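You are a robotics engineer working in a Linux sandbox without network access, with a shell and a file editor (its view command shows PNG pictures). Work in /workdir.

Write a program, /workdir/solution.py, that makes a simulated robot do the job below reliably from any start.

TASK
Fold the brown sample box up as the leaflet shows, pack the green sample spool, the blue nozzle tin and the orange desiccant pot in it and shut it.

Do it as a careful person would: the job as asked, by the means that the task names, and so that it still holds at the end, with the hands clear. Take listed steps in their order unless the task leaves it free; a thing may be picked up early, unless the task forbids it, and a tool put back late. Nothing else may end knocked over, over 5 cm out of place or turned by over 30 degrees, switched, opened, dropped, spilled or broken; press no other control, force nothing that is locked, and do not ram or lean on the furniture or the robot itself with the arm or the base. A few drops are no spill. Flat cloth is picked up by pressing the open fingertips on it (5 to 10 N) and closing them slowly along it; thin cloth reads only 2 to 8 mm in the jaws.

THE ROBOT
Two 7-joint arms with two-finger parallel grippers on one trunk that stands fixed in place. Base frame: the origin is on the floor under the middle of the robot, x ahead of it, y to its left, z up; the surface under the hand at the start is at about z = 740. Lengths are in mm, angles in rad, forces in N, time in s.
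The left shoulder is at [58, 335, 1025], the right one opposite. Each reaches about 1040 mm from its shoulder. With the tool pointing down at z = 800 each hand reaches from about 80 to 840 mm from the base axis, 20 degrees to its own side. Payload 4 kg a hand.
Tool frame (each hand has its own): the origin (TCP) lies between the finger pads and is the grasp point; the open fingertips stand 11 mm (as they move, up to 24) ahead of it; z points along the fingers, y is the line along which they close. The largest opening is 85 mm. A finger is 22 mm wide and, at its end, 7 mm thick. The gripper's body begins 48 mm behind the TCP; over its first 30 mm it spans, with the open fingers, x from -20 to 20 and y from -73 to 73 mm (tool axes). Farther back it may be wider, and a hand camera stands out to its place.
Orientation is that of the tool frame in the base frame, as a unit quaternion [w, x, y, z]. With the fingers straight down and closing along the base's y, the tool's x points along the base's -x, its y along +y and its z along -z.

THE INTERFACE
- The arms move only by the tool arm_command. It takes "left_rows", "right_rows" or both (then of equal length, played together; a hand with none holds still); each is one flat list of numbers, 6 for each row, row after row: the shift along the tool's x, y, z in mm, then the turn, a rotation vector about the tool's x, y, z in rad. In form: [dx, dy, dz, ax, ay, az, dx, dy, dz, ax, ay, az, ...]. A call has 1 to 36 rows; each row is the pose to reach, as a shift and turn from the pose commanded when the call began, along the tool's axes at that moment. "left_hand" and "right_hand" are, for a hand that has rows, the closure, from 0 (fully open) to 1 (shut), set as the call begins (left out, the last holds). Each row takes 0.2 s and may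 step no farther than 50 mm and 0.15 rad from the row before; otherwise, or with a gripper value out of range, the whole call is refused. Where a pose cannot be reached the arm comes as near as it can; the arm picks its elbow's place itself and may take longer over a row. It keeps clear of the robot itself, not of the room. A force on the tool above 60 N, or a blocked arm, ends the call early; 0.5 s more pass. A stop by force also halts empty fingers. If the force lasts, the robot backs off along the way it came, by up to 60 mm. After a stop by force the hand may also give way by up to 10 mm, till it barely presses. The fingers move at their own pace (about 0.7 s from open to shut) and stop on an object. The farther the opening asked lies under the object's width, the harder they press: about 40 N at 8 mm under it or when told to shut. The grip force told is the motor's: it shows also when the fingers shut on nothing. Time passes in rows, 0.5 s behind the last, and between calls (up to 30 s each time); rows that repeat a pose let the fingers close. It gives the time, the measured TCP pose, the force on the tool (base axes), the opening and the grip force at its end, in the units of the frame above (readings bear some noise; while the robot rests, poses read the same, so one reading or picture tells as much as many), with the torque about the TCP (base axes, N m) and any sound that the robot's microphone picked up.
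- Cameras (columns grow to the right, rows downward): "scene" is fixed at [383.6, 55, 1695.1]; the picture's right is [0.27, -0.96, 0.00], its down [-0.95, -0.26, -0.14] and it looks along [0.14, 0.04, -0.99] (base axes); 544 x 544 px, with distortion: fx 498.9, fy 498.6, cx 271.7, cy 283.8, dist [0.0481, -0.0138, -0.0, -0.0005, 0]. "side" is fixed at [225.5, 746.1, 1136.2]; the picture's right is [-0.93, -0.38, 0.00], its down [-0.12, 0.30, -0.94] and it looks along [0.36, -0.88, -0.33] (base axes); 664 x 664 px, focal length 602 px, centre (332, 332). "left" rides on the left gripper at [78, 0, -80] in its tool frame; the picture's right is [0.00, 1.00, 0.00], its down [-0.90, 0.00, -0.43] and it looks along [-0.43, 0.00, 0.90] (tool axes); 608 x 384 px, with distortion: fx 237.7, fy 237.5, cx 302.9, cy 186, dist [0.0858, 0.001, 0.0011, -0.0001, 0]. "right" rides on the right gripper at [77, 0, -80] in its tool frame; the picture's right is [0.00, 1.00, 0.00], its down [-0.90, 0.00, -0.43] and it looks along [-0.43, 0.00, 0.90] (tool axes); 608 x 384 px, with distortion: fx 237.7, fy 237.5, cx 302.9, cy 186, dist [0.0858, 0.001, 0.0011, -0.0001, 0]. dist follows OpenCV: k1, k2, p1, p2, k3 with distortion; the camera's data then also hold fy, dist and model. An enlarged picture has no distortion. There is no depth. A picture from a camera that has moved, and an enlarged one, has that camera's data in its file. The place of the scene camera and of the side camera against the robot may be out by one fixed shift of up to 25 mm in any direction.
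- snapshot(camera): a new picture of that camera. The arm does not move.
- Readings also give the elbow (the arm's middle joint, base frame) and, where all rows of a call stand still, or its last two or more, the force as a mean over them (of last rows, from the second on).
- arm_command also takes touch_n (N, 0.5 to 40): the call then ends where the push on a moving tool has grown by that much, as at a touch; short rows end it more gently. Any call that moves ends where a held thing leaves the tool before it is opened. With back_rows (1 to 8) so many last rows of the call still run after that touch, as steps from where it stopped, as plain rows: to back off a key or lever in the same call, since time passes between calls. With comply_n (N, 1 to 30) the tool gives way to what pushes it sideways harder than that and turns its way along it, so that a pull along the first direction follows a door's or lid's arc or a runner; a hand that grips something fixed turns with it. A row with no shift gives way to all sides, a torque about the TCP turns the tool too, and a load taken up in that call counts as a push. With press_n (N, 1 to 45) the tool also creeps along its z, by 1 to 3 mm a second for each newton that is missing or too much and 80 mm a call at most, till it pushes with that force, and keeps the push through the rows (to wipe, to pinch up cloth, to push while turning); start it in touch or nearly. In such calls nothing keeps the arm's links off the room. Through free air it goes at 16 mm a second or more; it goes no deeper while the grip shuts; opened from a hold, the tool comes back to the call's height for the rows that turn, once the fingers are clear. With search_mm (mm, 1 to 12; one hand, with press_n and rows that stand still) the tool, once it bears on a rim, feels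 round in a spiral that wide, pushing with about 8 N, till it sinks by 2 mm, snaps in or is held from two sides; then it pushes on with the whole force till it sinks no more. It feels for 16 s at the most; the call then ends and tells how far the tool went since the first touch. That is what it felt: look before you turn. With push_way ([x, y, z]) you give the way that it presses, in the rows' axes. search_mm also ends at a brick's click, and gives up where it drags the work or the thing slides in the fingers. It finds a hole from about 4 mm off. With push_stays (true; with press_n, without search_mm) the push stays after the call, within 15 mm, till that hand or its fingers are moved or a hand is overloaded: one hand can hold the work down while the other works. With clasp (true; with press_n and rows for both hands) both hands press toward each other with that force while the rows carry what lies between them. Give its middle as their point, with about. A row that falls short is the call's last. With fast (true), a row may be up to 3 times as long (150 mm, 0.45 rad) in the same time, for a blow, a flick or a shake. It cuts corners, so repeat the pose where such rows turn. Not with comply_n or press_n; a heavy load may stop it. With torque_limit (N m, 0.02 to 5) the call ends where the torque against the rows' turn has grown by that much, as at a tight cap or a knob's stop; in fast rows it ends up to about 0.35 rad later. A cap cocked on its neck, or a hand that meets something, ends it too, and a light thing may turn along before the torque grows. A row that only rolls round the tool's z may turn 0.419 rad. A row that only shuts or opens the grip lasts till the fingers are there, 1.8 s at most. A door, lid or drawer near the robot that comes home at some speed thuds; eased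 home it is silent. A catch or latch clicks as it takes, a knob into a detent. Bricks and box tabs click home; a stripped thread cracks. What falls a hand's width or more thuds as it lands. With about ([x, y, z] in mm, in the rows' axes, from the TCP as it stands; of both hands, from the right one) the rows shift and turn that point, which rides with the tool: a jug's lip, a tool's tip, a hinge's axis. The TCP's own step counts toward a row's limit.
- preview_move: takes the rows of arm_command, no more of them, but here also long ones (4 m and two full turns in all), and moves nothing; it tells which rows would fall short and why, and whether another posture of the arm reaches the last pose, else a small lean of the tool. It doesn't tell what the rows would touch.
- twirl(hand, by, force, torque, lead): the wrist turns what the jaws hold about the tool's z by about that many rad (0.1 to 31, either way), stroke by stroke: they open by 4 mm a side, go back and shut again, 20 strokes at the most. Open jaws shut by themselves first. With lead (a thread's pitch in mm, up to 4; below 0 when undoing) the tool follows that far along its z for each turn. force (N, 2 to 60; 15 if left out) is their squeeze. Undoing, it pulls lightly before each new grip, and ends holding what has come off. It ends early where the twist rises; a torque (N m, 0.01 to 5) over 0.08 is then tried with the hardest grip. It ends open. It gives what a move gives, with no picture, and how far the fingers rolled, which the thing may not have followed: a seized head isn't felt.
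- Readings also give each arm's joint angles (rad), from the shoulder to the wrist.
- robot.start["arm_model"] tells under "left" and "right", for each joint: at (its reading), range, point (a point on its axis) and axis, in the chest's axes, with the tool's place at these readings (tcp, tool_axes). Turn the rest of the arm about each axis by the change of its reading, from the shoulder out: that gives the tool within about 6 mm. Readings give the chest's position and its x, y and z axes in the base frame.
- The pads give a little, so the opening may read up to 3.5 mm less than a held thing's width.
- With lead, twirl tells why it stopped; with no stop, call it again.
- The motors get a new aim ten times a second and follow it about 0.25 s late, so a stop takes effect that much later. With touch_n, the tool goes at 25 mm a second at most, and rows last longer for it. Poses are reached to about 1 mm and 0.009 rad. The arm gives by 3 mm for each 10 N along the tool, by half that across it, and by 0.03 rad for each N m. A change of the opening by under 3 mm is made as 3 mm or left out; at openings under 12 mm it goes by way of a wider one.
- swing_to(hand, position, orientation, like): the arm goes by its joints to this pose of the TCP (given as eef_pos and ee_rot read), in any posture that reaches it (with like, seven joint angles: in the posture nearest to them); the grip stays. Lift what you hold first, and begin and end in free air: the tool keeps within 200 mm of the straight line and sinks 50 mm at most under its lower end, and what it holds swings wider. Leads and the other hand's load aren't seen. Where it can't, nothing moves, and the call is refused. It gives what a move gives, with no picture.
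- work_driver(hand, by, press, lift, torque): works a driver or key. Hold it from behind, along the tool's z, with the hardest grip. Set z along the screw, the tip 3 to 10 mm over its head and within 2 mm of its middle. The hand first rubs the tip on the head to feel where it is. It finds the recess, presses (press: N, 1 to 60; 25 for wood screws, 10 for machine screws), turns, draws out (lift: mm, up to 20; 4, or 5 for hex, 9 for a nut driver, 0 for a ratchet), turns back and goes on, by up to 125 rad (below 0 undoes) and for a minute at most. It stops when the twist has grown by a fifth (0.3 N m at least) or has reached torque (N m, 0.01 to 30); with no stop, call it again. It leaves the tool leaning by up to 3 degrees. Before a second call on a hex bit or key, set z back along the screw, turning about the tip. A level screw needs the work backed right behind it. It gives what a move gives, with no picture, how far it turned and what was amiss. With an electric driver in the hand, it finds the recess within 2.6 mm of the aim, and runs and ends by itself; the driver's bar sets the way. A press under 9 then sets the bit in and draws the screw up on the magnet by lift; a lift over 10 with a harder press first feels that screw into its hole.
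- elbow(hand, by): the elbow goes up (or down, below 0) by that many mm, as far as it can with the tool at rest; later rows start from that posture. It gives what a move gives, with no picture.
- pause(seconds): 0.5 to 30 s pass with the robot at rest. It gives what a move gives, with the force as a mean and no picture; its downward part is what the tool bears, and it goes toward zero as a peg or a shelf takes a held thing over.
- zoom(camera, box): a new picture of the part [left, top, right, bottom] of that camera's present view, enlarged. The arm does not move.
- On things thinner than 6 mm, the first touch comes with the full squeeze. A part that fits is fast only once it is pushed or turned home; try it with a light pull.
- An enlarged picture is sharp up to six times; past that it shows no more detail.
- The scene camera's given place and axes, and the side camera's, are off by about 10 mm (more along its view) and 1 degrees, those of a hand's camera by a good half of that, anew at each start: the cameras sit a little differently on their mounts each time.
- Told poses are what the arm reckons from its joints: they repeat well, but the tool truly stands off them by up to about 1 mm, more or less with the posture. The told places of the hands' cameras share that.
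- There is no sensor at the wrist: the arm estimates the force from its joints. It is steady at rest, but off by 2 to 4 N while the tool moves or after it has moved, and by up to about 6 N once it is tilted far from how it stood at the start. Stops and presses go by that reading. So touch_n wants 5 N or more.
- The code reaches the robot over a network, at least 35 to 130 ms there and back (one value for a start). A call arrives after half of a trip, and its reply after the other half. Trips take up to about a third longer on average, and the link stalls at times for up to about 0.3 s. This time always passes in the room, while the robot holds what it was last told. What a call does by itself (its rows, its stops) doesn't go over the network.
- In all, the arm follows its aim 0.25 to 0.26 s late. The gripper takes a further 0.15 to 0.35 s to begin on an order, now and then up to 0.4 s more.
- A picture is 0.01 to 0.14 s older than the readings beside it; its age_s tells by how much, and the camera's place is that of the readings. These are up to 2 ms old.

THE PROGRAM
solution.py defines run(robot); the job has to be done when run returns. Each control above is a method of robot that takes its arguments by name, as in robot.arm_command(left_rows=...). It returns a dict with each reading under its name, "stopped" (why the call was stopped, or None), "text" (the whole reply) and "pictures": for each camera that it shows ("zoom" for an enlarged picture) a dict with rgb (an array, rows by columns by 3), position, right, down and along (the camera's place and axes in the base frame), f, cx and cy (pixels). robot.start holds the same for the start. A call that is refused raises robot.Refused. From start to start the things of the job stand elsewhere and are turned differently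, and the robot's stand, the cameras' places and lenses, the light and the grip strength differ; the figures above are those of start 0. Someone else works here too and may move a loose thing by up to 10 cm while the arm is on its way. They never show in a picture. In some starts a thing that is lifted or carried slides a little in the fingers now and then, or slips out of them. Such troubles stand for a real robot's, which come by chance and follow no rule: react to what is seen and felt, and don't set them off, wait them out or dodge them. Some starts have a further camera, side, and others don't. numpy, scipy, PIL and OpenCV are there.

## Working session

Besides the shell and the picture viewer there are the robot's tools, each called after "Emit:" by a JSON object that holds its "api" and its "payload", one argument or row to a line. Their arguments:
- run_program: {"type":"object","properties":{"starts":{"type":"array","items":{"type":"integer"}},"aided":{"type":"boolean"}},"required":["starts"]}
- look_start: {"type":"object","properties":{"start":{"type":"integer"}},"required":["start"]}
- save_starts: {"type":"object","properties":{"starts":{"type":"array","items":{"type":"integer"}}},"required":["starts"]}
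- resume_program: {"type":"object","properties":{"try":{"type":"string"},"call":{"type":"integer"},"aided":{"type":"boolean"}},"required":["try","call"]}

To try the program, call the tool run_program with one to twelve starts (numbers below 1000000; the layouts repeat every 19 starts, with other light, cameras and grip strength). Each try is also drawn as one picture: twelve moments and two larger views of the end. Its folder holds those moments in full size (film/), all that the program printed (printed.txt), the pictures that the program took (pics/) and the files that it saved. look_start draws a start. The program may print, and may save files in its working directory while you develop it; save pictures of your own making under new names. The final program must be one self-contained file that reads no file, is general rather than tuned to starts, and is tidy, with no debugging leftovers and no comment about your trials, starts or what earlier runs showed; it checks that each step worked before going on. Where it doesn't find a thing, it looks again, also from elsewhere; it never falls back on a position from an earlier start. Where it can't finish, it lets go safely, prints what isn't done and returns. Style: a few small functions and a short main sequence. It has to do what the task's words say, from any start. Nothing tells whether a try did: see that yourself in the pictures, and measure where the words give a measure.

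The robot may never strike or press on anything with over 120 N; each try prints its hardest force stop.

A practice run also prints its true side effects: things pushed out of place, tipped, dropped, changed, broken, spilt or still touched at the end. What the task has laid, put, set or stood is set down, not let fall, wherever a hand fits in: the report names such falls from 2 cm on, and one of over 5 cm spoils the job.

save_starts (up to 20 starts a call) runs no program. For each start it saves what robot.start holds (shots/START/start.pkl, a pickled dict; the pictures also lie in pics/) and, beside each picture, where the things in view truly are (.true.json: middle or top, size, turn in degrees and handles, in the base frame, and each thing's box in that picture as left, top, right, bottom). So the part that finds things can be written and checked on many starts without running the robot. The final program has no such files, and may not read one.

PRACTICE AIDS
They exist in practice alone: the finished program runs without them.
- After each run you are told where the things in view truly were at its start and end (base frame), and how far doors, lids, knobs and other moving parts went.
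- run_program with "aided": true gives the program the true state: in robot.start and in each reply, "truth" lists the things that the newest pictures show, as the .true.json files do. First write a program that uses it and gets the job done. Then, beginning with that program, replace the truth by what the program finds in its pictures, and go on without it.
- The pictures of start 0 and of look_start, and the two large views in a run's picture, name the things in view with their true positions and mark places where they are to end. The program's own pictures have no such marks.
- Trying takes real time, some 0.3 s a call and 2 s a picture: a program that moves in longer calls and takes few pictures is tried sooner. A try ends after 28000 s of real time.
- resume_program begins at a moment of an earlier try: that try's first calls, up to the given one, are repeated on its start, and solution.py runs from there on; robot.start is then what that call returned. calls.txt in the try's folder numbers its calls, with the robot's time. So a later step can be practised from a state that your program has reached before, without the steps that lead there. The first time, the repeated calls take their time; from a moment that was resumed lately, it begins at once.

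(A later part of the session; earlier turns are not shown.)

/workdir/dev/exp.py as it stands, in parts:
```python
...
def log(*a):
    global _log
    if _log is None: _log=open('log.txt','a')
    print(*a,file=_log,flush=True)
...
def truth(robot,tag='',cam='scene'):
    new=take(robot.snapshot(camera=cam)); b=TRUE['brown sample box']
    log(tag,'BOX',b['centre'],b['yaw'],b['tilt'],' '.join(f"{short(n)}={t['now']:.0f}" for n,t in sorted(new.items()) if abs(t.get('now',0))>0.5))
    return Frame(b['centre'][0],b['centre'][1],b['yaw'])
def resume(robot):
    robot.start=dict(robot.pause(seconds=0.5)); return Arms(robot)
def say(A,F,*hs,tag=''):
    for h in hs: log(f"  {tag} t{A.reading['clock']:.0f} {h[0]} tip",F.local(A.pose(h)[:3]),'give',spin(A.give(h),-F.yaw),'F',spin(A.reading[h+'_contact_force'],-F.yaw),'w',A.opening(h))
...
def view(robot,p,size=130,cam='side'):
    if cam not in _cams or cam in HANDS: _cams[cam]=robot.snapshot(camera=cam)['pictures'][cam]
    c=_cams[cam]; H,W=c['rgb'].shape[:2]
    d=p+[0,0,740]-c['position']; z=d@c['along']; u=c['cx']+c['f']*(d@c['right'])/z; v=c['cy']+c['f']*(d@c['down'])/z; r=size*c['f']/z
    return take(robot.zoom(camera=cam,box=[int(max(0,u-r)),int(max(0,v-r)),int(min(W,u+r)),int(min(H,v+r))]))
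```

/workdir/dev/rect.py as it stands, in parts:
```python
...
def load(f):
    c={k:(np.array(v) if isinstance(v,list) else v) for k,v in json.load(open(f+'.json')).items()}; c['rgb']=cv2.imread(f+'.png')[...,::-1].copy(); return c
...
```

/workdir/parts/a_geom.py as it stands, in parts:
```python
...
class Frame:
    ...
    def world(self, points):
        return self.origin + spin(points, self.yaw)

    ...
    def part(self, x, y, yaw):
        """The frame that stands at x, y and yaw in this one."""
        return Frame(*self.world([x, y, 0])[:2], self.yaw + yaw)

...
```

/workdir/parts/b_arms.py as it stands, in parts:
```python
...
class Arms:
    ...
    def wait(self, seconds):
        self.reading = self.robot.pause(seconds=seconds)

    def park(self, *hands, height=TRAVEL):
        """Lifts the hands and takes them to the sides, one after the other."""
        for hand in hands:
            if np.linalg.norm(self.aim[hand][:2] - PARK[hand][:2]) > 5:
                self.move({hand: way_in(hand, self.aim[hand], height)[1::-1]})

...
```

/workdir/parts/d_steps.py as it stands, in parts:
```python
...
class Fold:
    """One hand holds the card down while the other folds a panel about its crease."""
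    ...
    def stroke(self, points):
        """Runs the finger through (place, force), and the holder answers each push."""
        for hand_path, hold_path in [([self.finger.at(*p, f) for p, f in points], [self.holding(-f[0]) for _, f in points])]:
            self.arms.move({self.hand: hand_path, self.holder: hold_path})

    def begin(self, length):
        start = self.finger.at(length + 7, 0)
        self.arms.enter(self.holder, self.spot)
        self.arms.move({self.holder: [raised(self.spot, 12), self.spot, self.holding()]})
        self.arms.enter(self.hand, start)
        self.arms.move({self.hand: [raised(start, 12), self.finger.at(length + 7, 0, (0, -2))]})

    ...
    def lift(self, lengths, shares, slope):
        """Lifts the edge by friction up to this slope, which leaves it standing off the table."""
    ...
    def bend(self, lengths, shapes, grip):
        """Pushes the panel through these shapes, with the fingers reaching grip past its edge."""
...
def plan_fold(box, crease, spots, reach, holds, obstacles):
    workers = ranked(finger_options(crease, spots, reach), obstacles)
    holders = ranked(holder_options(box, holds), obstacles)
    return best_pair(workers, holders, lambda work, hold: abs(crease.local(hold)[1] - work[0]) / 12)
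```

```bash
cd /workdir && ls && ls parts dev runs | head -80 && cat parts/a_geom.py parts/b_arms.py
```

```text
dev
parts
pics
runs
shots
solution.py
start0
dev:
__pycache__
exp.py
lib.py
load.py
prim.py
rect.py
show.py

parts:
a_geom.py
b_arms.py
d_steps.py

runs:
002_start0
003_start14
004_start0
005_start14
006_start6
007_start6
008_start6
009_start6
010_start6
011_start6
012_start10
013_start10
014_start10
015_start10
016_start10
017_start10
018_start10
019_start10
020_start10
021_start10
022_start10
023_start10
024_start10
025_start10
026_start10
027_start10
"""Folds the sample box, packs it and shuts it.

Lengths are in mm, angles in degrees, and heights count from the table top.  The box
frame has its origin in the middle of the box's floor, x to the right, y toward the lid.
A pose is [x, y, z, heading, lean x, lean y]: the tip of the shut fingers, the side
that the hand's camera is on, and the way that the hand leans over from upright.
"""
import itertools

import cv2
import numpy as np
from scipy.optimize import least_squares
from scipy.spatial.transform import Rotation

HANDS = ('left', 'right')
TABLE = 740.
TIP = 24.           # the shut fingertips stand this far ahead of the TCP
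FINGER = 11.        # half the width of a finger


class Trouble(Exception):
    """A step did not go as planned."""


# ---------------------------------------------------------------- geometry

def sin(angle):
    return np.sin(np.radians(angle))


def cos(angle):
    return np.cos(np.radians(angle))


def wrap(angle):
    return (angle + 180) % 360 - 180


def bearing(vector):
    return np.degrees(np.arctan2(vector[..., 1], vector[..., 0]))


def unit(angle):
    return np.array([cos(angle), sin(angle)])


def spin(points, angle):
    """Points turned about the upright axis."""
    points = np.array(points, float)
    points[..., :2] = points[..., :2] @ np.array([unit(angle), unit(angle + 90)])
    return points


def tool_axes(poses):
    """The tool's axes, as columns, for one pose or many."""
    heading, lean_x, lean_y = np.radians(np.asarray(poses, float)[..., 3:]).T
    zero = 0 * heading
    lean = Rotation.from_rotvec(np.transpose([-lean_y, lean_x, zero]))
    return (lean * Rotation.from_rotvec(np.transpose([zero, zero, heading]))).as_matrix() * [1, -1, -1]


def raised(pose, height):
    return np.r_[pose[:2], max(pose[2], height), pose[3:]]


def refine(path, step=45., turn=8.):
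    """The path cut into pieces no longer than step and turn, without its first pose."""
    pieces = []
    for a, b in zip(path[:-1], path[1:]):
        d = b - a
        n = int(max(np.linalg.norm(d[:3]) / step, (abs(d[3]) + np.linalg.norm(d[4:])) / turn)) + 1
        pieces.append(np.linspace(a, b, n + 1)[1:])
    return np.concatenate(pieces)


class Frame:
    """A place and a heading on the table."""

    def __init__(self, x, y, yaw):
        self.origin, self.yaw = np.array([x, y, 0.]), yaw

    def world(self, points):
        return self.origin + spin(points, self.yaw)

    def local(self, points):
        return spin(np.asarray(points) - self.origin, -self.yaw)

    def part(self, x, y, yaw):
        """The frame that stands at x, y and yaw in this one."""
        return Frame(*self.world([x, y, 0])[:2], self.yaw + yaw)

    def pose(self, point, heading, lean=(0, 0)):
        return np.r_[self.world(point), self.yaw + heading, spin(lean, self.yaw)]
# ---------------------------------------------------------------- the arms

SHOULDER = {'left': np.array([58., 335., 285.]), 'right': np.array([58., -335., 285.])}
PARK = {'left': np.array([350., 400., 170.]), 'right': np.array([350., -400., 170.])}
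UPPER_ARM, FOREARM, WRIST = 420.8, 314.3, 333.5
TRAVEL = 95.        # the fingertips cross the work at this height
# Balls that cover a hand: place in the tool's axes, from the fingertips, and radius.
HAND = np.array([[0, 0, -12, 14], [0, 0, -32, 17], [0, 24, -52, 18], [0, -24, -52, 18],
                 [0, 46, -76, 21], [0, -46, -76, 21], [0, 0, -80, 30], [-36, 0, -116, 24],
                 [80, 0, -108, 24], [52, 0, -130, 14], [56, 0, -162, 20], [56, 30, -162, 20],
                 [56, -30, -162, 20]] + [[0, 0, -z, 40] for z in range(115, 270, 30)]
                + [[0, 0, -300, 44], [0, 0, -WRIST, 44]], float)
RADII = np.r_[HAND[:, 3], [44] * 6, 55, 55]


def outreach(hand, poses):
    """From the shoulder to the wrist."""
    return poses[..., :3] - WRIST * tool_axes(poses)[..., 2] - SHOULDER[hand]


def twist(hand, poses):
    """How far the wrist is turned from the middle of its range."""
    return poses[..., 3] - bearing(outreach(hand, poses))


def unwound(hand, path):
    """The path, with the whole turns that keep the wrist nearest to the middle of its range."""
    path = np.array(path, float)
    path[..., 3] -= 360 * np.round(np.mean(twist(hand, path)) / 360)
    return path


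def arm_balls(hand, poses):
    """The middles of the balls that cover the hand and its arm, at each pose."""
    out = outreach(hand, poses)
    span = np.linalg.norm(out, axis=1, keepdims=True)
    along = out / span
    side = np.cross([0, 0, 1], along)
    side /= np.linalg.norm(side, axis=1, keepdims=True)
    foot = np.minimum((UPPER_ARM ** 2 - FOREARM ** 2 + span ** 2) / (2 * span), UPPER_ARM)
    swivel = -0.17 * twist(hand, poses)[:, None]
    elbow = along * foot + np.sqrt(UPPER_ARM ** 2 - foot ** 2) * (
        cos(swivel) * np.cross(along, side) + sin(swivel) * side)
    arm = [out + (elbow - out) * t for t in np.arange(1, 8) / 7] + [elbow * 0.75]
    fingers = poses[:, None, :3] + np.einsum('nij,mj->nmi', tool_axes(poses), HAND[:, :3])
    return np.concatenate([fingers, SHOULDER[hand] + np.stack(arm, 1)], 1)


def gap(balls, others, radii):
    """The least room between an arm's balls and other balls."""
    a, b = balls.reshape(-1, 3), others.reshape(-1, 3)
    squares = (a * a).sum(1)[:, None] + (b * b).sum(1) - 2 * a @ b.T
    return (np.sqrt(abs(squares)) - np.resize(RADII, len(a))[:, None] - np.resize(radii, len(b))).min()


def compliance(hand, pose):
    """The matrix that tells by how many mm the fingertips give for each newton."""
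    out = outreach(hand, pose)
    span = np.linalg.norm(out)
    give = span / 850 * np.outer([0.39, 0, 1], [0.39, 0, 1]) + np.diag([0.74, span / 620, 0])
    return spin(spin(give, bearing(out)).T, bearing(out))


def pressing(hand, pose, force):
    """The aim that makes fingertips at this pose push with this force."""
    return pose + np.r_[compliance(hand, pose) @ force, 0, 0, 0]


def parked(hand, pose):
    """The pose at the side from which the hand comes to this one, and to which it returns."""
    return np.r_[PARK[hand], bearing(PARK[hand] - SHOULDER[hand]) + 0.85 * twist(hand, pose), 0, 0]


def way_in(hand, pose, height=TRAVEL):
    return [raised(parked(hand, pose), height), raised(pose, height), pose]


class Arms:
    """Moves the hands through poses and keeps the latest readings."""

    def __init__(self, robot):
        self.robot, self.reading, self.heard, self.aim = robot, robot.start, [], {}
        for hand, sense in zip(HANDS, (-1, 1)):
            wrist = np.degrees(self.reading[hand + '_joint angles'][6])
            self.aim[hand] = np.array([0, 0, 0, sense * wrist, 0, 0])
            self.aim[hand] = self.pose(hand)

    def pose(self, hand):
        """Where the hand is measured to be."""
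        axes = Rotation.from_quat(np.roll(self.reading[hand + '_ee_rot'], -1)).as_matrix()
        tip = self.reading[hand + '_eef_pos'] + TIP * axes[:, 2] - [0, 0, TABLE]
        lean = np.degrees(np.arccos(np.clip(-axes[2, 2], -1, 1))) * unit(bearing(-axes[:, 2]))
        upright = tool_axes([0, 0, 0, 0, *lean]).T @ axes[:, 0]
        near = self.aim[hand][3]
        return np.r_[tip, near + wrap(-bearing(upright) - near), lean]

    def give(self, hand):
        """How far the hand is pushed off its aim: a measure of the force on it."""
        return (self.pose(hand) - self.aim[hand])[:3]

    def opening(self, hand):
        return self.reading[hand + '_gripper_width']

    def rows(self, hand, poses):
        start, axes = tool_axes(self.aim[hand]), tool_axes(poses)
        shift = poses[:, :3] - TIP * axes[..., 2] - (self.aim[hand][:3] - TIP * start[:, 2])
        return np.c_[shift @ start, Rotation.from_matrix(start.T @ axes).as_rotvec()].ravel().tolist()

    def move(self, paths, openings=None, step=45., **options):
        """Runs each hand through its poses, all in the same calls."""
        paths = {h: refine(np.vstack([self.aim[h], p]), step) for h, p in paths.items()}
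        count = max(map(len, paths.values()))
        paths = {h: np.vstack([p] + [p[-1]] * (count - len(p))) for h, p in paths.items()}
        grips = {h + '_hand': 1 - mm / 85 for h, mm in (openings or {}).items()}
        while count:
            turned = np.max([abs(p[:, 3:] - self.aim[h][3:]).sum(1) for h, p in paths.items()], 0)
            n = min(36, count, *np.flatnonzero(turned > 165))
            rows = {h + '_rows': self.rows(h, p[:n]) for h, p in paths.items()}
            self.reading = self.robot.arm_command(**rows, **grips, **options)
            self.aim.update({h: p[n - 1] for h, p in paths.items()})
            if self.reading['stopped'] or 'short by' in self.reading['text']:
                self.aim.update({h: self.pose(h) for h in paths})
                raise Trouble(self.reading['stopped'] or 'a pose is out of reach')
            paths, count = {h: p[n:] for h, p in paths.items()}, count - n

    def grip(self, hand, opening):
        self.move({hand: [self.aim[hand]] * 2}, {hand: opening})

    def wait(self, seconds):
        self.reading = self.robot.pause(seconds=seconds)

    def park(self, *hands, height=TRAVEL):
        """Lifts the hands and takes them to the sides, one after the other."""
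        for hand in hands:
            if np.linalg.norm(self.aim[hand][:2] - PARK[hand][:2]) > 5:
                self.move({hand: way_in(hand, self.aim[hand], height)[1::-1]})

    def enter(self, hand, pose, opening=0., height=TRAVEL):
        """Brings a parked hand to above the pose."""
        self.move({hand: way_in(hand, pose, height)[:2]}, {hand: opening})


def strain(hand, path, obstacles):
    """How awkward the path is for this arm; infinite where it can't be done."""
    span = np.linalg.norm(outreach(hand, path), axis=1)
    room = gap(arm_balls(hand, path), obstacles[:, :3], obstacles[:, 3])
    if span.max() > 715 or span.min() < 280 or room < 0 or path[:, 0].min() < 200:
        return np.inf
    return (max(0, span.max() - 660) ** 2 / 150 + max(0, 12 - room) + np.linalg.norm(path[:, 4:], axis=1).max() / 3
            + (abs(twist(hand, path)).max() / 120) ** 4 + span.max() / 200)


def ranked(options, obstacles, hands=HANDS, height=TRAVEL):
    """Rates (cost, choice, path) for each hand: (cost, hand, choice, path, balls), the easiest first."""
    rated = []
    for (cost, choice, path), hand in itertools.product(options, hands):
        path = unwound(hand, path)
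        cost += strain(hand, path, obstacles)
        if np.isfinite(cost):
            sweep = np.vstack([refine(np.array(way_in(hand, path[0], height)), 45, 30), path])
            rated.append((cost, hand, choice, path, arm_balls(hand, sweep)))
    return sorted(rated, key=lambda option: option[0])


def best_pair(workers, holders, mismatch=lambda work, hold: 0.):
    """The working and the holding hand that go best together, or None."""
    best, pair = np.inf, None
    for work in workers:
        for hold in holders:
            if work[0] + hold[0] >= best:
                break
            cost = work[0] + hold[0] + mismatch(work[2], hold[2])
            if hold[1] != work[1] and cost < best:
                room = gap(work[4], hold[4][-1], RADII)
                cost += max(0, 35 - room) ** 2 / 40 if room > 6 else np.inf
                if cost < best:
                    best, pair = cost, (work, hold)
    return pair
```

```bash
cd /workdir && cat parts/d_steps.py dev/load.py dev/exp.py dev/show.py solution.py
```

```text
# ---------------------------------------------------------------- folding

HOLD = 30.          # N with which one hand holds the card down
PINCH = 11.         # N with which the other bears on an edge, so that friction lifts it


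class Finger:
    """Poses for the shut fingers at a crease whose frame has x pointing out along the flat panel."""

    def __init__(self, hand, crease, spot, heading, lean):
        self.hand, self.crease, self.spot, self.heading, self.lean = hand, crease, spot, heading, lean

    def at(self, out, up, force=(0, 0)):
        """The fingers' inner lower edge is at out, up, and pushes with force."""
        axes = tool_axes([0, 0, 0, self.heading, *self.lean])
        tip = [out, self.spot, up + 7 * abs(axes[2, 1])] + FINGER * axes[:, 0] * np.sign(axes[0, 0])
        pose = self.crease.pose(tip, self.heading, self.lean)
        if self.hand is None:
            return pose
        return pressing(self.hand, unwound(self.hand, pose), spin([force[0], 0, force[1]], self.crease.yaw))


def chain_end(lengths, bends, short=0.):
    """Where the outer face of a chain of bent panels ends, less short."""
    slopes = np.cumsum(bends)
    lengths = np.r_[lengths[:-1], lengths[-1] - short]
    return np.array([lengths @ cos(slopes) + 1.5 * sin(slopes[-1]),
                     lengths @ sin(slopes) + 1.5 - 1.5 * cos(slopes[-1])])


def push(slope, along, across):
    """A force toward the crease along a panel at this slope, and across it the way it folds."""
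    return across * unit(slope + 90) - along * unit(slope)


class Fold:
    """One hand holds the card down while the other folds a panel about its crease."""

    def __init__(self, arms, crease, plan):
        (_, hand, choice, _, _), (_, self.holder, _, path, _) = plan
        self.arms, self.finger, self.hand, self.spot = arms, Finger(hand, crease, *choice), hand, path[0]

    def holding(self, against=0.):
        return pressing(self.holder, self.spot, spin([against, 0, -HOLD], self.finger.crease.yaw))

    def stroke(self, points):
        """Runs the finger through (place, force), and the holder answers each push."""
        for hand_path, hold_path in [([self.finger.at(*p, f) for p, f in points], [self.holding(-f[0]) for _, f in points])]:
            self.arms.move({self.hand: hand_path, self.holder: hold_path})

    def begin(self, length):
        start = self.finger.at(length + 7, 0)
        self.arms.enter(self.holder, self.spot)
        self.arms.move({self.holder: [raised(self.spot, 12), self.spot, self.holding()]})
        self.arms.enter(self.hand, start)
        self.arms.move({self.hand: [raised(start, 12), self.finger.at(length + 7, 0, (0, -2))]})

    def feel_edge(self, length):
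        """Bears on the flat panel's edge and sets the crease by where that is."""
        for _ in range(3):
            self.stroke([((length, 0), (-PINCH, -2))] * 2)
            felt = self.finger.crease.local(self.arms.pose(self.hand)[:3])[0]
            miss = felt - self.finger.crease.local(self.finger.at(length, 0)[:3])[0]
            self.finger.crease = self.finger.crease.part(miss, 0, 0)
            if abs(miss) < 2:
                return
        raise Trouble('no edge where the panel should end')

    def lift(self, lengths, shares, slope):
        """Lifts the edge by friction up to this slope, which leaves it standing off the table."""
        self.feel_edge(sum(lengths))
        points = [(chain_end(lengths, np.multiply(shares, s)), push(s, PINCH, min(s / 6 - 2, 3)))
                  for s in np.arange(0, slope + 1, 7.5)]
        self.stroke(points)
        self.arms.wait(2)
        out, up = points[-1][0]
        far = sum(lengths) + 6
        self.stroke([((out + 10, up + 2), (0, 0)), ((far, up * 0.7), (0, 0)), ((far, 1), (0, 0))])

    def bend(self, lengths, shapes, grip):
        """Pushes the panel through these shapes, with the fingers reaching grip past its edge."""
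        points = []
        for bends in shapes:
            slope = sum(bends)
            place = chain_end(lengths, bends) - [0, grip] if slope < 90 else chain_end(lengths, bends, grip)
            points.append((np.maximum(place, [-np.inf, 1]), push(slope, 4 * max(0, cos(slope)), 4)))
        self.stroke(points)
        return points


def finger_options(crease, spots, reach):
    """Ways to stand at a crease; reach lists the places that the finger has to get to."""
    for spot, heading, inward, aside in itertools.product(spots, (0, 180), (0, -8), (0, -12, 12, -22, 22)):
        finger = Finger(None, crease, spot, heading, (inward, aside))
        yield abs(spot - spots[0]) / 25 - inward / 2, (spot, heading, (inward, aside)), [finger.at(*p) for p in reach]


def holder_options(box, spots):
    """Ways to press on the card; the hand leans only along its narrow side."""
    for spot, heading, lean in itertools.product(spots, range(0, 360, 45), (0, -10, 10, -20, 20)):
        point = [*spot, 2.5 + FINGER * abs(sin(lean))]
        yield 0., box.world(point), [box.pose(point, heading, lean * unit(heading))]


def plan_fold(box, crease, spots, reach, holds, obstacles):
    workers = ranked(finger_options(crease, spots, reach), obstacles)
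    holders = ranked(holder_options(box, holds), obstacles)
    return best_pair(workers, holders, lambda work, hold: abs(crease.local(hold)[1] - work[0]) / 12)
import glob
for _f in sorted(glob.glob('/workdir/parts/*.py')): exec(compile(open(_f).read(),_f,'exec'))
np.set_printoptions(precision=1,suppress=True,linewidth=200)
from load import *
import pickle
_log=None
def log(*a):
    global _log
    if _log is None: _log=open('log.txt','a')
    print(*a,file=_log,flush=True)
def short(n): return {'lid':'lid','lid flap':'flap','front wall':'fw','wall top':'top','inner wall':'iw','back wall':'bw'}.get(n,''.join(w[0] for w in n.split()).upper())
TRUE={}
def take(rep):
    new={t['name'].replace('brown sample box ',''):t for t in rep.get('truth',[]) or []}
    TRUE.update(new); return new
def truth(robot,tag='',cam='scene'):
    new=take(robot.snapshot(camera=cam)); b=TRUE['brown sample box']
    log(tag,'BOX',b['centre'],b['yaw'],b['tilt'],' '.join(f"{short(n)}={t['now']:.0f}" for n,t in sorted(new.items()) if abs(t.get('now',0))>0.5))
    return Frame(b['centre'][0],b['centre'][1],b['yaw'])
def resume(robot):
    robot.start=dict(robot.pause(seconds=0.5)); return Arms(robot)
def say(A,F,*hs,tag=''):
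    for h in hs: log(f"  {tag} t{A.reading['clock']:.0f} {h[0]} tip",F.local(A.pose(h)[:3]),'give',spin(A.give(h),-F.yaw),'F',spin(A.reading[h+'_contact_force'],-F.yaw),'w',A.opening(h))
_cams={}
def view(robot,p,size=130,cam='side'):
    if cam not in _cams or cam in HANDS: _cams[cam]=robot.snapshot(camera=cam)['pictures'][cam]
    c=_cams[cam]; H,W=c['rgb'].shape[:2]
    d=p+[0,0,740]-c['position']; z=d@c['along']; u=c['cx']+c['f']*(d@c['right'])/z; v=c['cy']+c['f']*(d@c['down'])/z; r=size*c['f']/z
    return take(robot.zoom(camera=cam,box=[int(max(0,u-r)),int(max(0,v-r)),int(min(W,u+r)),int(min(H,v+r))]))
import sys,glob,cv2,numpy as np,os
d=sorted(glob.glob('/workdir/runs/*'),key=os.path.getmtime)[-1] if len(sys.argv)<2 or sys.argv[1]=='-' else glob.glob('/workdir/runs/'+sys.argv[1]+'*')[0]
pat=sys.argv[2] if len(sys.argv)>2 else 'zoom'
W=int(sys.argv[3]) if len(sys.argv)>3 else 400
print(d)
if os.path.exists(d+'/log.txt') and len(sys.argv)<5: print(open(d+'/log.txt').read())
fs=[f for f in sorted(glob.glob(d+'/pics/*.png')) if any(p in os.path.basename(f) for p in pat.split(',')) and not os.path.basename(f).startswith('000')]
if fs:
    ims=[]
    for f in fs:
        im=cv2.imread(f); im=cv2.resize(im,(W,int(W*im.shape[0]/im.shape[1])),interpolation=cv2.INTER_AREA)
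        cv2.putText(im,os.path.basename(f)[:-4],(3,14),0,.5,(0,255,255),1); ims.append(im)
    H=max(i.shape[0] for i in ims); ims=[cv2.copyMakeBorder(i,0,H-i.shape[0],0,0,0) for i in ims]
    c=min(len(ims),max(1,1600//W)); ims+=[np.zeros_like(ims[0])]*(-len(ims)%c)
    cv2.imwrite('/tmp/a.png',np.vstack([np.hstack(ims[i:i+c]) for i in range(0,len(ims),c)]))
import sys; sys.path.insert(0,'/workdir/dev')
from exp import *
def run(robot):
    A=Arms(robot); A.park('left','right',height=200); F=truth(robot)
    obs=np.array([[490,235,12,30],[339,-200,10,35],[449,-205,14,20.]])
    for name,C,L,holds in (('left side',F.part(-91.5,0,180),41.3,[(40,y) for y in (-30,0,30)]),('lid flap',F.part(0,238,90),32.3,[(x,150) for x in (-50,0,50)])):
        plan=plan_fold(F,C,(0,-30,30),[(L+7,0),(L,20)],holds,obs); log([p[:3] for p in plan])
        f=Fold(A,C,plan); f.begin(L); h=f.hand
        for lean,z0,dn,N in [(0,0,2,11),(0,0,5,11),(0,1,0,11),(0,1.5,0,11),(0,2,0,11),(0,2.5,0,11),(0,0,5,7),(0,0,5,5),(-4,0,5,11),(-8,0,5,11),(-14,0,5,11),(-20,0,5,11),(3,0,5,11)]:
            f.finger.lean=(lean,0)
            f.stroke([((L+6,8),(0,0)),((L+6,z0),(0,-dn))]); z1=A.pose(h)[2]
            f.stroke([((L,z0),(0,-dn)),((L,z0),(-N,-dn)),((L,z0),(-N,-dn))]); p=C.local(A.pose(h)[:3]); Fo=spin(A.reading[h+'_contact_force'],-C.yaw)
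            f.stroke([(chain_end([L],[s])+[0,z0],push(s,N,a)) for s,a in ((0,0),(4,1),(9,2),(14,2.5))]); z3=A.pose(h)[2]
            T=view(robot,C.world([L,0,0]),90,'scene'); a=T.get(name,{}).get('now')
            log(name,(lean,z0,dn,N),f'z {z1:.1f} touch',p,'F',Fo,f'up {z3:.1f}','angle',a, 'edge z',None if a is None else round(L*sin(a),1))
            f.stroke([((L+6,10),(0,0))])
        A.park('left','right'); F=truth(robot)
```

```bash
cd /workdir && cat dev/prim.py dev/rect.py; cat runs/012_start10/calls.txt | tail -20; ls runs/012_start10 runs/027_start10; python -c "
import json;d=json.load(open('shots/10/pics/000_scene.true.json'))
for t in (d if isinstance(d,list) else d.get('things',d)): print(t)"
```

```text
from lib import *
def sd(t): return np.sin(np.radians(t))
def cd(t): return np.cos(np.radians(t))
def refresh(b,tag=''):
    b.angles(tag); return b.true_frame()
def lift_clear(b,*hs,z=90):
    w={}
    for h in hs:
        P,R=b.cmd[h]; w[h]=[(P+[0,0,max(0,740+z+TIP-P[2])],R)]
    b.go(**w,say=False)
def place(b,**spots):
    F=b.F
    fly(b,**{h:F.pose(x,y,90,az) for h,(x,y,z,az) in spots.items()},grip={h:1 for h in spots})
    b.go(**{h:[F.pose(x,y,max(z,0)+12,az),F.pose(x,y,z,az)] for h,(x,y,z,az) in spots.items()},say=False)
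class Hinge:
    def __init__(s,x,y,out,L): s.p=np.array([x,y],float); s.out=out; s.n=np.array([cd(out),sd(out)]); s.L=L
    def xy(s,u): return s.p+s.n*(u+11)
def fold(b,h,H,az,T,m=9,hold=6):
    F=b.F; L=H.L
    def at(u,z): return F.pose(*H.xy(u),z,az)
    def arc(t):
        if t<90: return at(L*cd(t)-2,max(0,L*sd(t)-m))
        return at((L-m)*cd(t+6)+1.5*sd(t),1.5+(L-m)*sd(t+6)-1.5*cd(t))
    b.go(**{h:[at(L-2,-1),at(L-8,-1),at(L-8,-1),at(L-8,4),at(L-8.5,8)]+[at(L-8.5,8)]*8}); b.angles('prime')
    b.go(**{h:[at(L+2,8),at(L+2,-1)]},say=False); b.angles('set')
    b.go(**{h:[at(L-7,-1),at(L-7,-1)]+[at((L-d)*cd(t),(L-d)*sd(t)-3) for t,d in ((10,7),(20,7),(30,6),(40,5),(50,4),(60,4))]}); b.angles('first')
    b.go(**{h:[at(L*.8,L*.7),at(L+3,L*.4),at(L+3,3)]+[arc(t) for t in np.linspace(20,T,12)]}); b.angles('in')
    b.r.pause(seconds=hold)
    b.go(**{h:[arc(t) for t in np.linspace(T,60,5)]+[at(L,L-m),at(L,70)]},say=False); b.angles('out')
def ear(b,h,sx,sy,az,T=150,r=33,hold=6):
    F=b.F
    def at(t):
        d=np.array([-sx*sd(t),sy*cd(t)]); n=np.array([sx*cd(t),sy*sd(t)])
        p=np.array([sx*93,sy*65.7])+r*d+n*(1.5+11*abs(n[0])+12*abs(n[1]))
        return p
    p=at(0)+[sx*14,0]
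    b.go(**{h:[F.pose(*p,70,az),F.pose(*p,7,az)]+[F.pose(*at(t),7,az) for t in np.linspace(0,T,12)]}); b.angles('in')
    b.r.pause(seconds=hold)
    b.go(**{h:[F.pose(*at(t),7,az) for t in np.linspace(T,75,5)]+[F.pose(*at(75),70,az)]},say=False); b.angles('out')
def ext(w):
    a0=np.radians(-5.9); return TIP-57*(np.cos(a0)-np.cos(np.arcsin(np.sin(a0)+w/114)))
def closure(w): return 1-w/85.
def err(b,h):
    return b.F.R.T@(b.meas(h)[0]-b.cmd[h][0])
def chain(p1,p2,p3,back=0):
    a=np.cumsum([p1,p2,p3]); Ls=np.array([41.1,6.8,38.1-back])
    return Ls@cd(a)+1.5*sd(a[2]), 1.5+Ls@sd(a)-1.5*cd(a[2])
import cv2, numpy as np, json
def load(f):
    c={k:(np.array(v) if isinstance(v,list) else v) for k,v in json.load(open(f+'.json')).items()}; c['rgb']=cv2.imread(f+'.png')[...,::-1].copy(); return c
def project(c,P):
    d=np.asarray(P,float)-c['position']; z=d@c['along']; x=d@c['right']/z; y=d@c['down']/z
    if 'dist' in c:
        k1,k2,p1,p2,k3=c['dist']; r2=x*x+y*y; g=1+r2*(k1+r2*(k2+r2*k3))
        x,y=x*g+2*p1*x*y+p2*(r2+2*x*x), y*g+p1*(r2+2*y*y)+2*p2*x*y
    return np.stack([c['cx']+c['f']*x,c['cy']+c.get('fy',c['f'])*y],-1)
def rectify(c,x0,y0,yaw,xr,yr,s,z=743):
    X,Y=np.meshgrid(np.arange(xr[0],xr[1],1/s),np.arange(yr[1],yr[0],-1/s)); a=np.radians(yaw)
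    P=np.stack([x0+X*np.cos(a)-Y*np.sin(a),y0+X*np.sin(a)+Y*np.cos(a),np.full_like(X,z)],-1)
    uv=project(c,P).astype(np.float32); return cv2.remap(c['rgb'],uv[...,0],uv[...,1],cv2.INTER_CUBIC)
38 77.9 s pause
39 80.1 s arm_command
40 80.2 s snapshot
41 81.6 s arm_command
42 81.7 s snapshot
43 83.1 s arm_command
44 84.3 s arm_command
45 87.9 s arm_command
46 88.0 s snapshot
47 94.6 s pause
48 96.6 s arm_command
49 96.7 s snapshot
50 101.1 s arm_command
51 101.2 s snapshot
52 107.8 s pause
53 110.0 s arm_command
54 110.1 s snapshot
55 112.1 s arm_command
56 112.2 s snapshot
57 112.3 s zoom
runs/012_start10:
calls.txt
film
film.png
log.txt
pics
printed.txt
solution.py

runs/027_start10:
calls.txt
film
film.png
log.txt
pics
printed.txt
solution.py
{'name': 'brown sample box', 'centre': [417.0, 4.0, 741.0], 'size': [183.0, 138.0, 3.0], 'yaw': -88.0, 'tilt': 0, 'foot_top_z': [740.0, 743.0], 'box': [219, 249, 339, 359]}
{'name': 'green sample spool', 'centre': [490.0, 235.0, 752.0], 'size': [56.0, 55.0, 24.0], 'yaw': 70.0, 'tilt': 0, 'foot_top_z': [740.0, 764.0], 'box': [186, 193, 215, 224]}
{'name': 'brown sample box inside', 'top': [419.0, 4.0, 743.0], 'size': [156.0, 101.0], 'yaw': -88.0}
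{'name': 'blue nozzle tin', 'centre': [339.0, -200.0, 750.0], 'size': [59.0, 39.0, 20.0], 'yaw': 106.0, 'tilt': 0, 'foot_top_z': [740.0, 760.0], 'box': [331, 384, 368, 413]}
{'name': 'orange desiccant pot', 'centre': [449.0, -205.0, 754.0], 'size': [35.0, 35.0, 28.0], 'yaw': -25.0, 'tilt': 0, 'foot_top_z': [740.0, 768.0], 'box': [372, 338, 393, 358]}
{'name': 'brown sample box left back ear', 'centre': [502.0, 119.0, 741.0], 'handles': [[519.0, 111.0, 741.0]], 'moves': 'turns', 'axis': [0.04, -1.0, 0.0], 'pivot': [479.0, 119.0, 741.0], 'now': 0.0, 'shut_open': [90.0, 0.0], 'box': [239, 223, 268, 249]}
{'name': 'brown sample box left lid wing', 'centre': [590.0, 112.0, 741.0], 'handles': [[599.0, 122.0, 741.0]], 'moves': 'turns', 'axis': [1.0, 0.04, 0.0], 'pivot': [588.0, 97.0, 741.0], 'now': 0.0, 'shut_open': [90.0, 0.0], 'box': [266, 182, 301, 230]}
{'name': 'brown sample box left side', 'centre': [413.0, 116.0, 741.0], 'moves': 'turns', 'axis': [1.0, 0.04, 0.0], 'pivot': [414.0, 95.0, 741.0], 'now': 0.0, 'shut_open': [90.0, 0.0], 'box': [202, 240, 256, 308]}
{'name': 'brown sample box right back ear', 'centre': [510.0, -105.0, 741.0], 'handles': [[527.0, -100.0, 741.0]], 'moves': 'turns', 'axis': [0.04, -1.0, 0.0], 'pivot': [486.0, -106.0, 741.0], 'now': 0.0, 'shut_open': [90.0, 0.0], 'box': [339, 278, 363, 309]}
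{'name': 'brown sample box back wall', 'centre': [507.0, 7.0, 741.0], 'moves': 'turns', 'axis': [0.04, -1.0, 0.0], 'pivot': [486.0, 6.0, 741.0], 'now': -0.0, 'shut_open': [90.0, 0.0], 'box': [257, 232, 349, 297]}
{'name': 'brown sample box lid', 'centre': [591.0, 10.0, 741.0], 'moves': 'turns', 'axis': [0.04, -1.0, 0.0], 'pivot': [527.0, 8.0, 741.0], 'now': -0.0, 'shut_open': [90.0, 0.0], 'box': [269, 179, 379, 277]}
{'name': 'brown sample box right side', 'centre': [421.0, -108.0, 741.0], 'moves': 'turns', 'axis': [-1.0, -0.04, 0.0], 'pivot': [420.0, -87.0, 741.0], 'now': 0.0, 'shut_open': [90.0, 0.0], 'box': [302, 298, 356, 370]}
{'name': 'brown sample box right lid wing', 'centre': [597.0, -92.0, 741.0], 'handles': [[607.0, -101.0, 741.0]], 'moves': 'turns', 'axis': [-1.0, -0.04, 0.0], 'pivot': [594.0, -77.0, 741.0], 'now': 0.0, 'shut_open': [90.0, 0.0], 'box': [349, 226, 389, 276]}
{'name': 'brown sample box lid flap', 'centre': [671.0, 13.0, 741.0], 'handles': [[680.0, 13.0, 741.0]], 'moves': 'turns', 'axis': [0.04, -1.0, 0.0], 'pivot': [655.0, 12.0, 741.0], 'now': 0.0, 'shut_open': [90.0, 0.0], 'box': [305, 170, 379, 221]}
{'name': 'brown sample box right front ear', 'centre': [329.0, -111.0, 741.0], 'handles': [[310.0, -108.0, 741.0]], 'moves': 'turns', 'axis': [-0.04, 1.0, 0.0], 'pivot': [355.0, -111.0, 741.0], 'now': -0.0, 'shut_open': [90.0, 0.0], 'box': [290, 359, 321, 390]}
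{'name': 'brown sample box left front ear', 'centre': [322.0, 113.0, 741.0], 'handles': [[302.0, 104.0, 741.0]], 'moves': 'turns', 'axis': [-0.04, 1.0, 0.0], 'pivot': [347.0, 114.0, 741.0], 'now': -0.0, 'shut_open': [90.0, 0.0], 'box': [192, 298, 218, 330]}
```

View /workdir/shots/10/pics/000_scene.png

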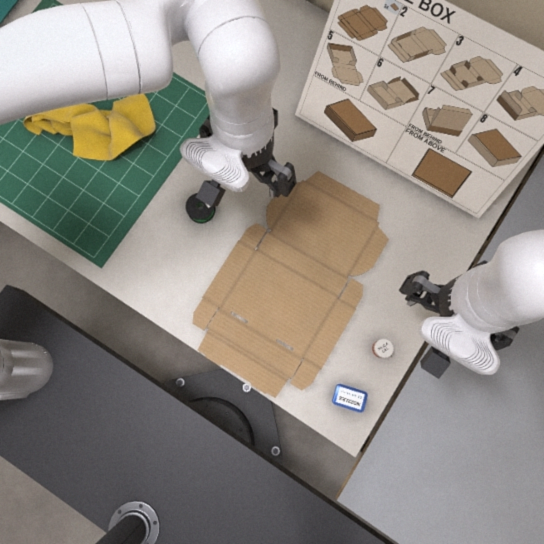

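```bash
cd /workdir && cat > solution.py <<'EOF'
import sys; sys.path.insert(0,'/workdir/dev')
from exp import *
def run(robot):
    A=resume(robot); A.park('left','right',height=120); F=truth(robot)
    obs=np.array([[490,235,12,30],[339,-200,10,35],[449,-205,14,20.]])
    C=F.part(0,-69,-90); Ls=[41.1,6.8,38.1]
    plan=plan_fold(F,C,(0,-20,20),[(93,0),(40,50),(-25,55)],[(x,50) for x in (-30,0,30)],obs); log([p[:3] for p in plan])
    f=Fold(A,C,plan); f.begin(86); h=f.hand
    f.lift(Ls,(0,.7,.3),68); F=truth(robot,'lifted')
    shapes=[(0,15,3),(0,24,6),(8,32,10),(20,38,13),(35,40,13),(50,40,13),(70,36,12),(92,32,8)]
    pts=f.bend(Ls,shapes,16); say(A,F,h); truth(robot,'up'); view(robot,F.world([0,-69,40]),110)
    A.wait(6); truth(robot,'held')
    f.stroke([(p,(0,0)) for p,_ in pts[:3:-1]]+[((60,50),(0,0))]); truth(robot,'off'); view(robot,F.world([0,-69,40]),110)
    A.park(h,f.holder,height=110); truth(robot,'parked')
EOF
```

```text
(no output)
```

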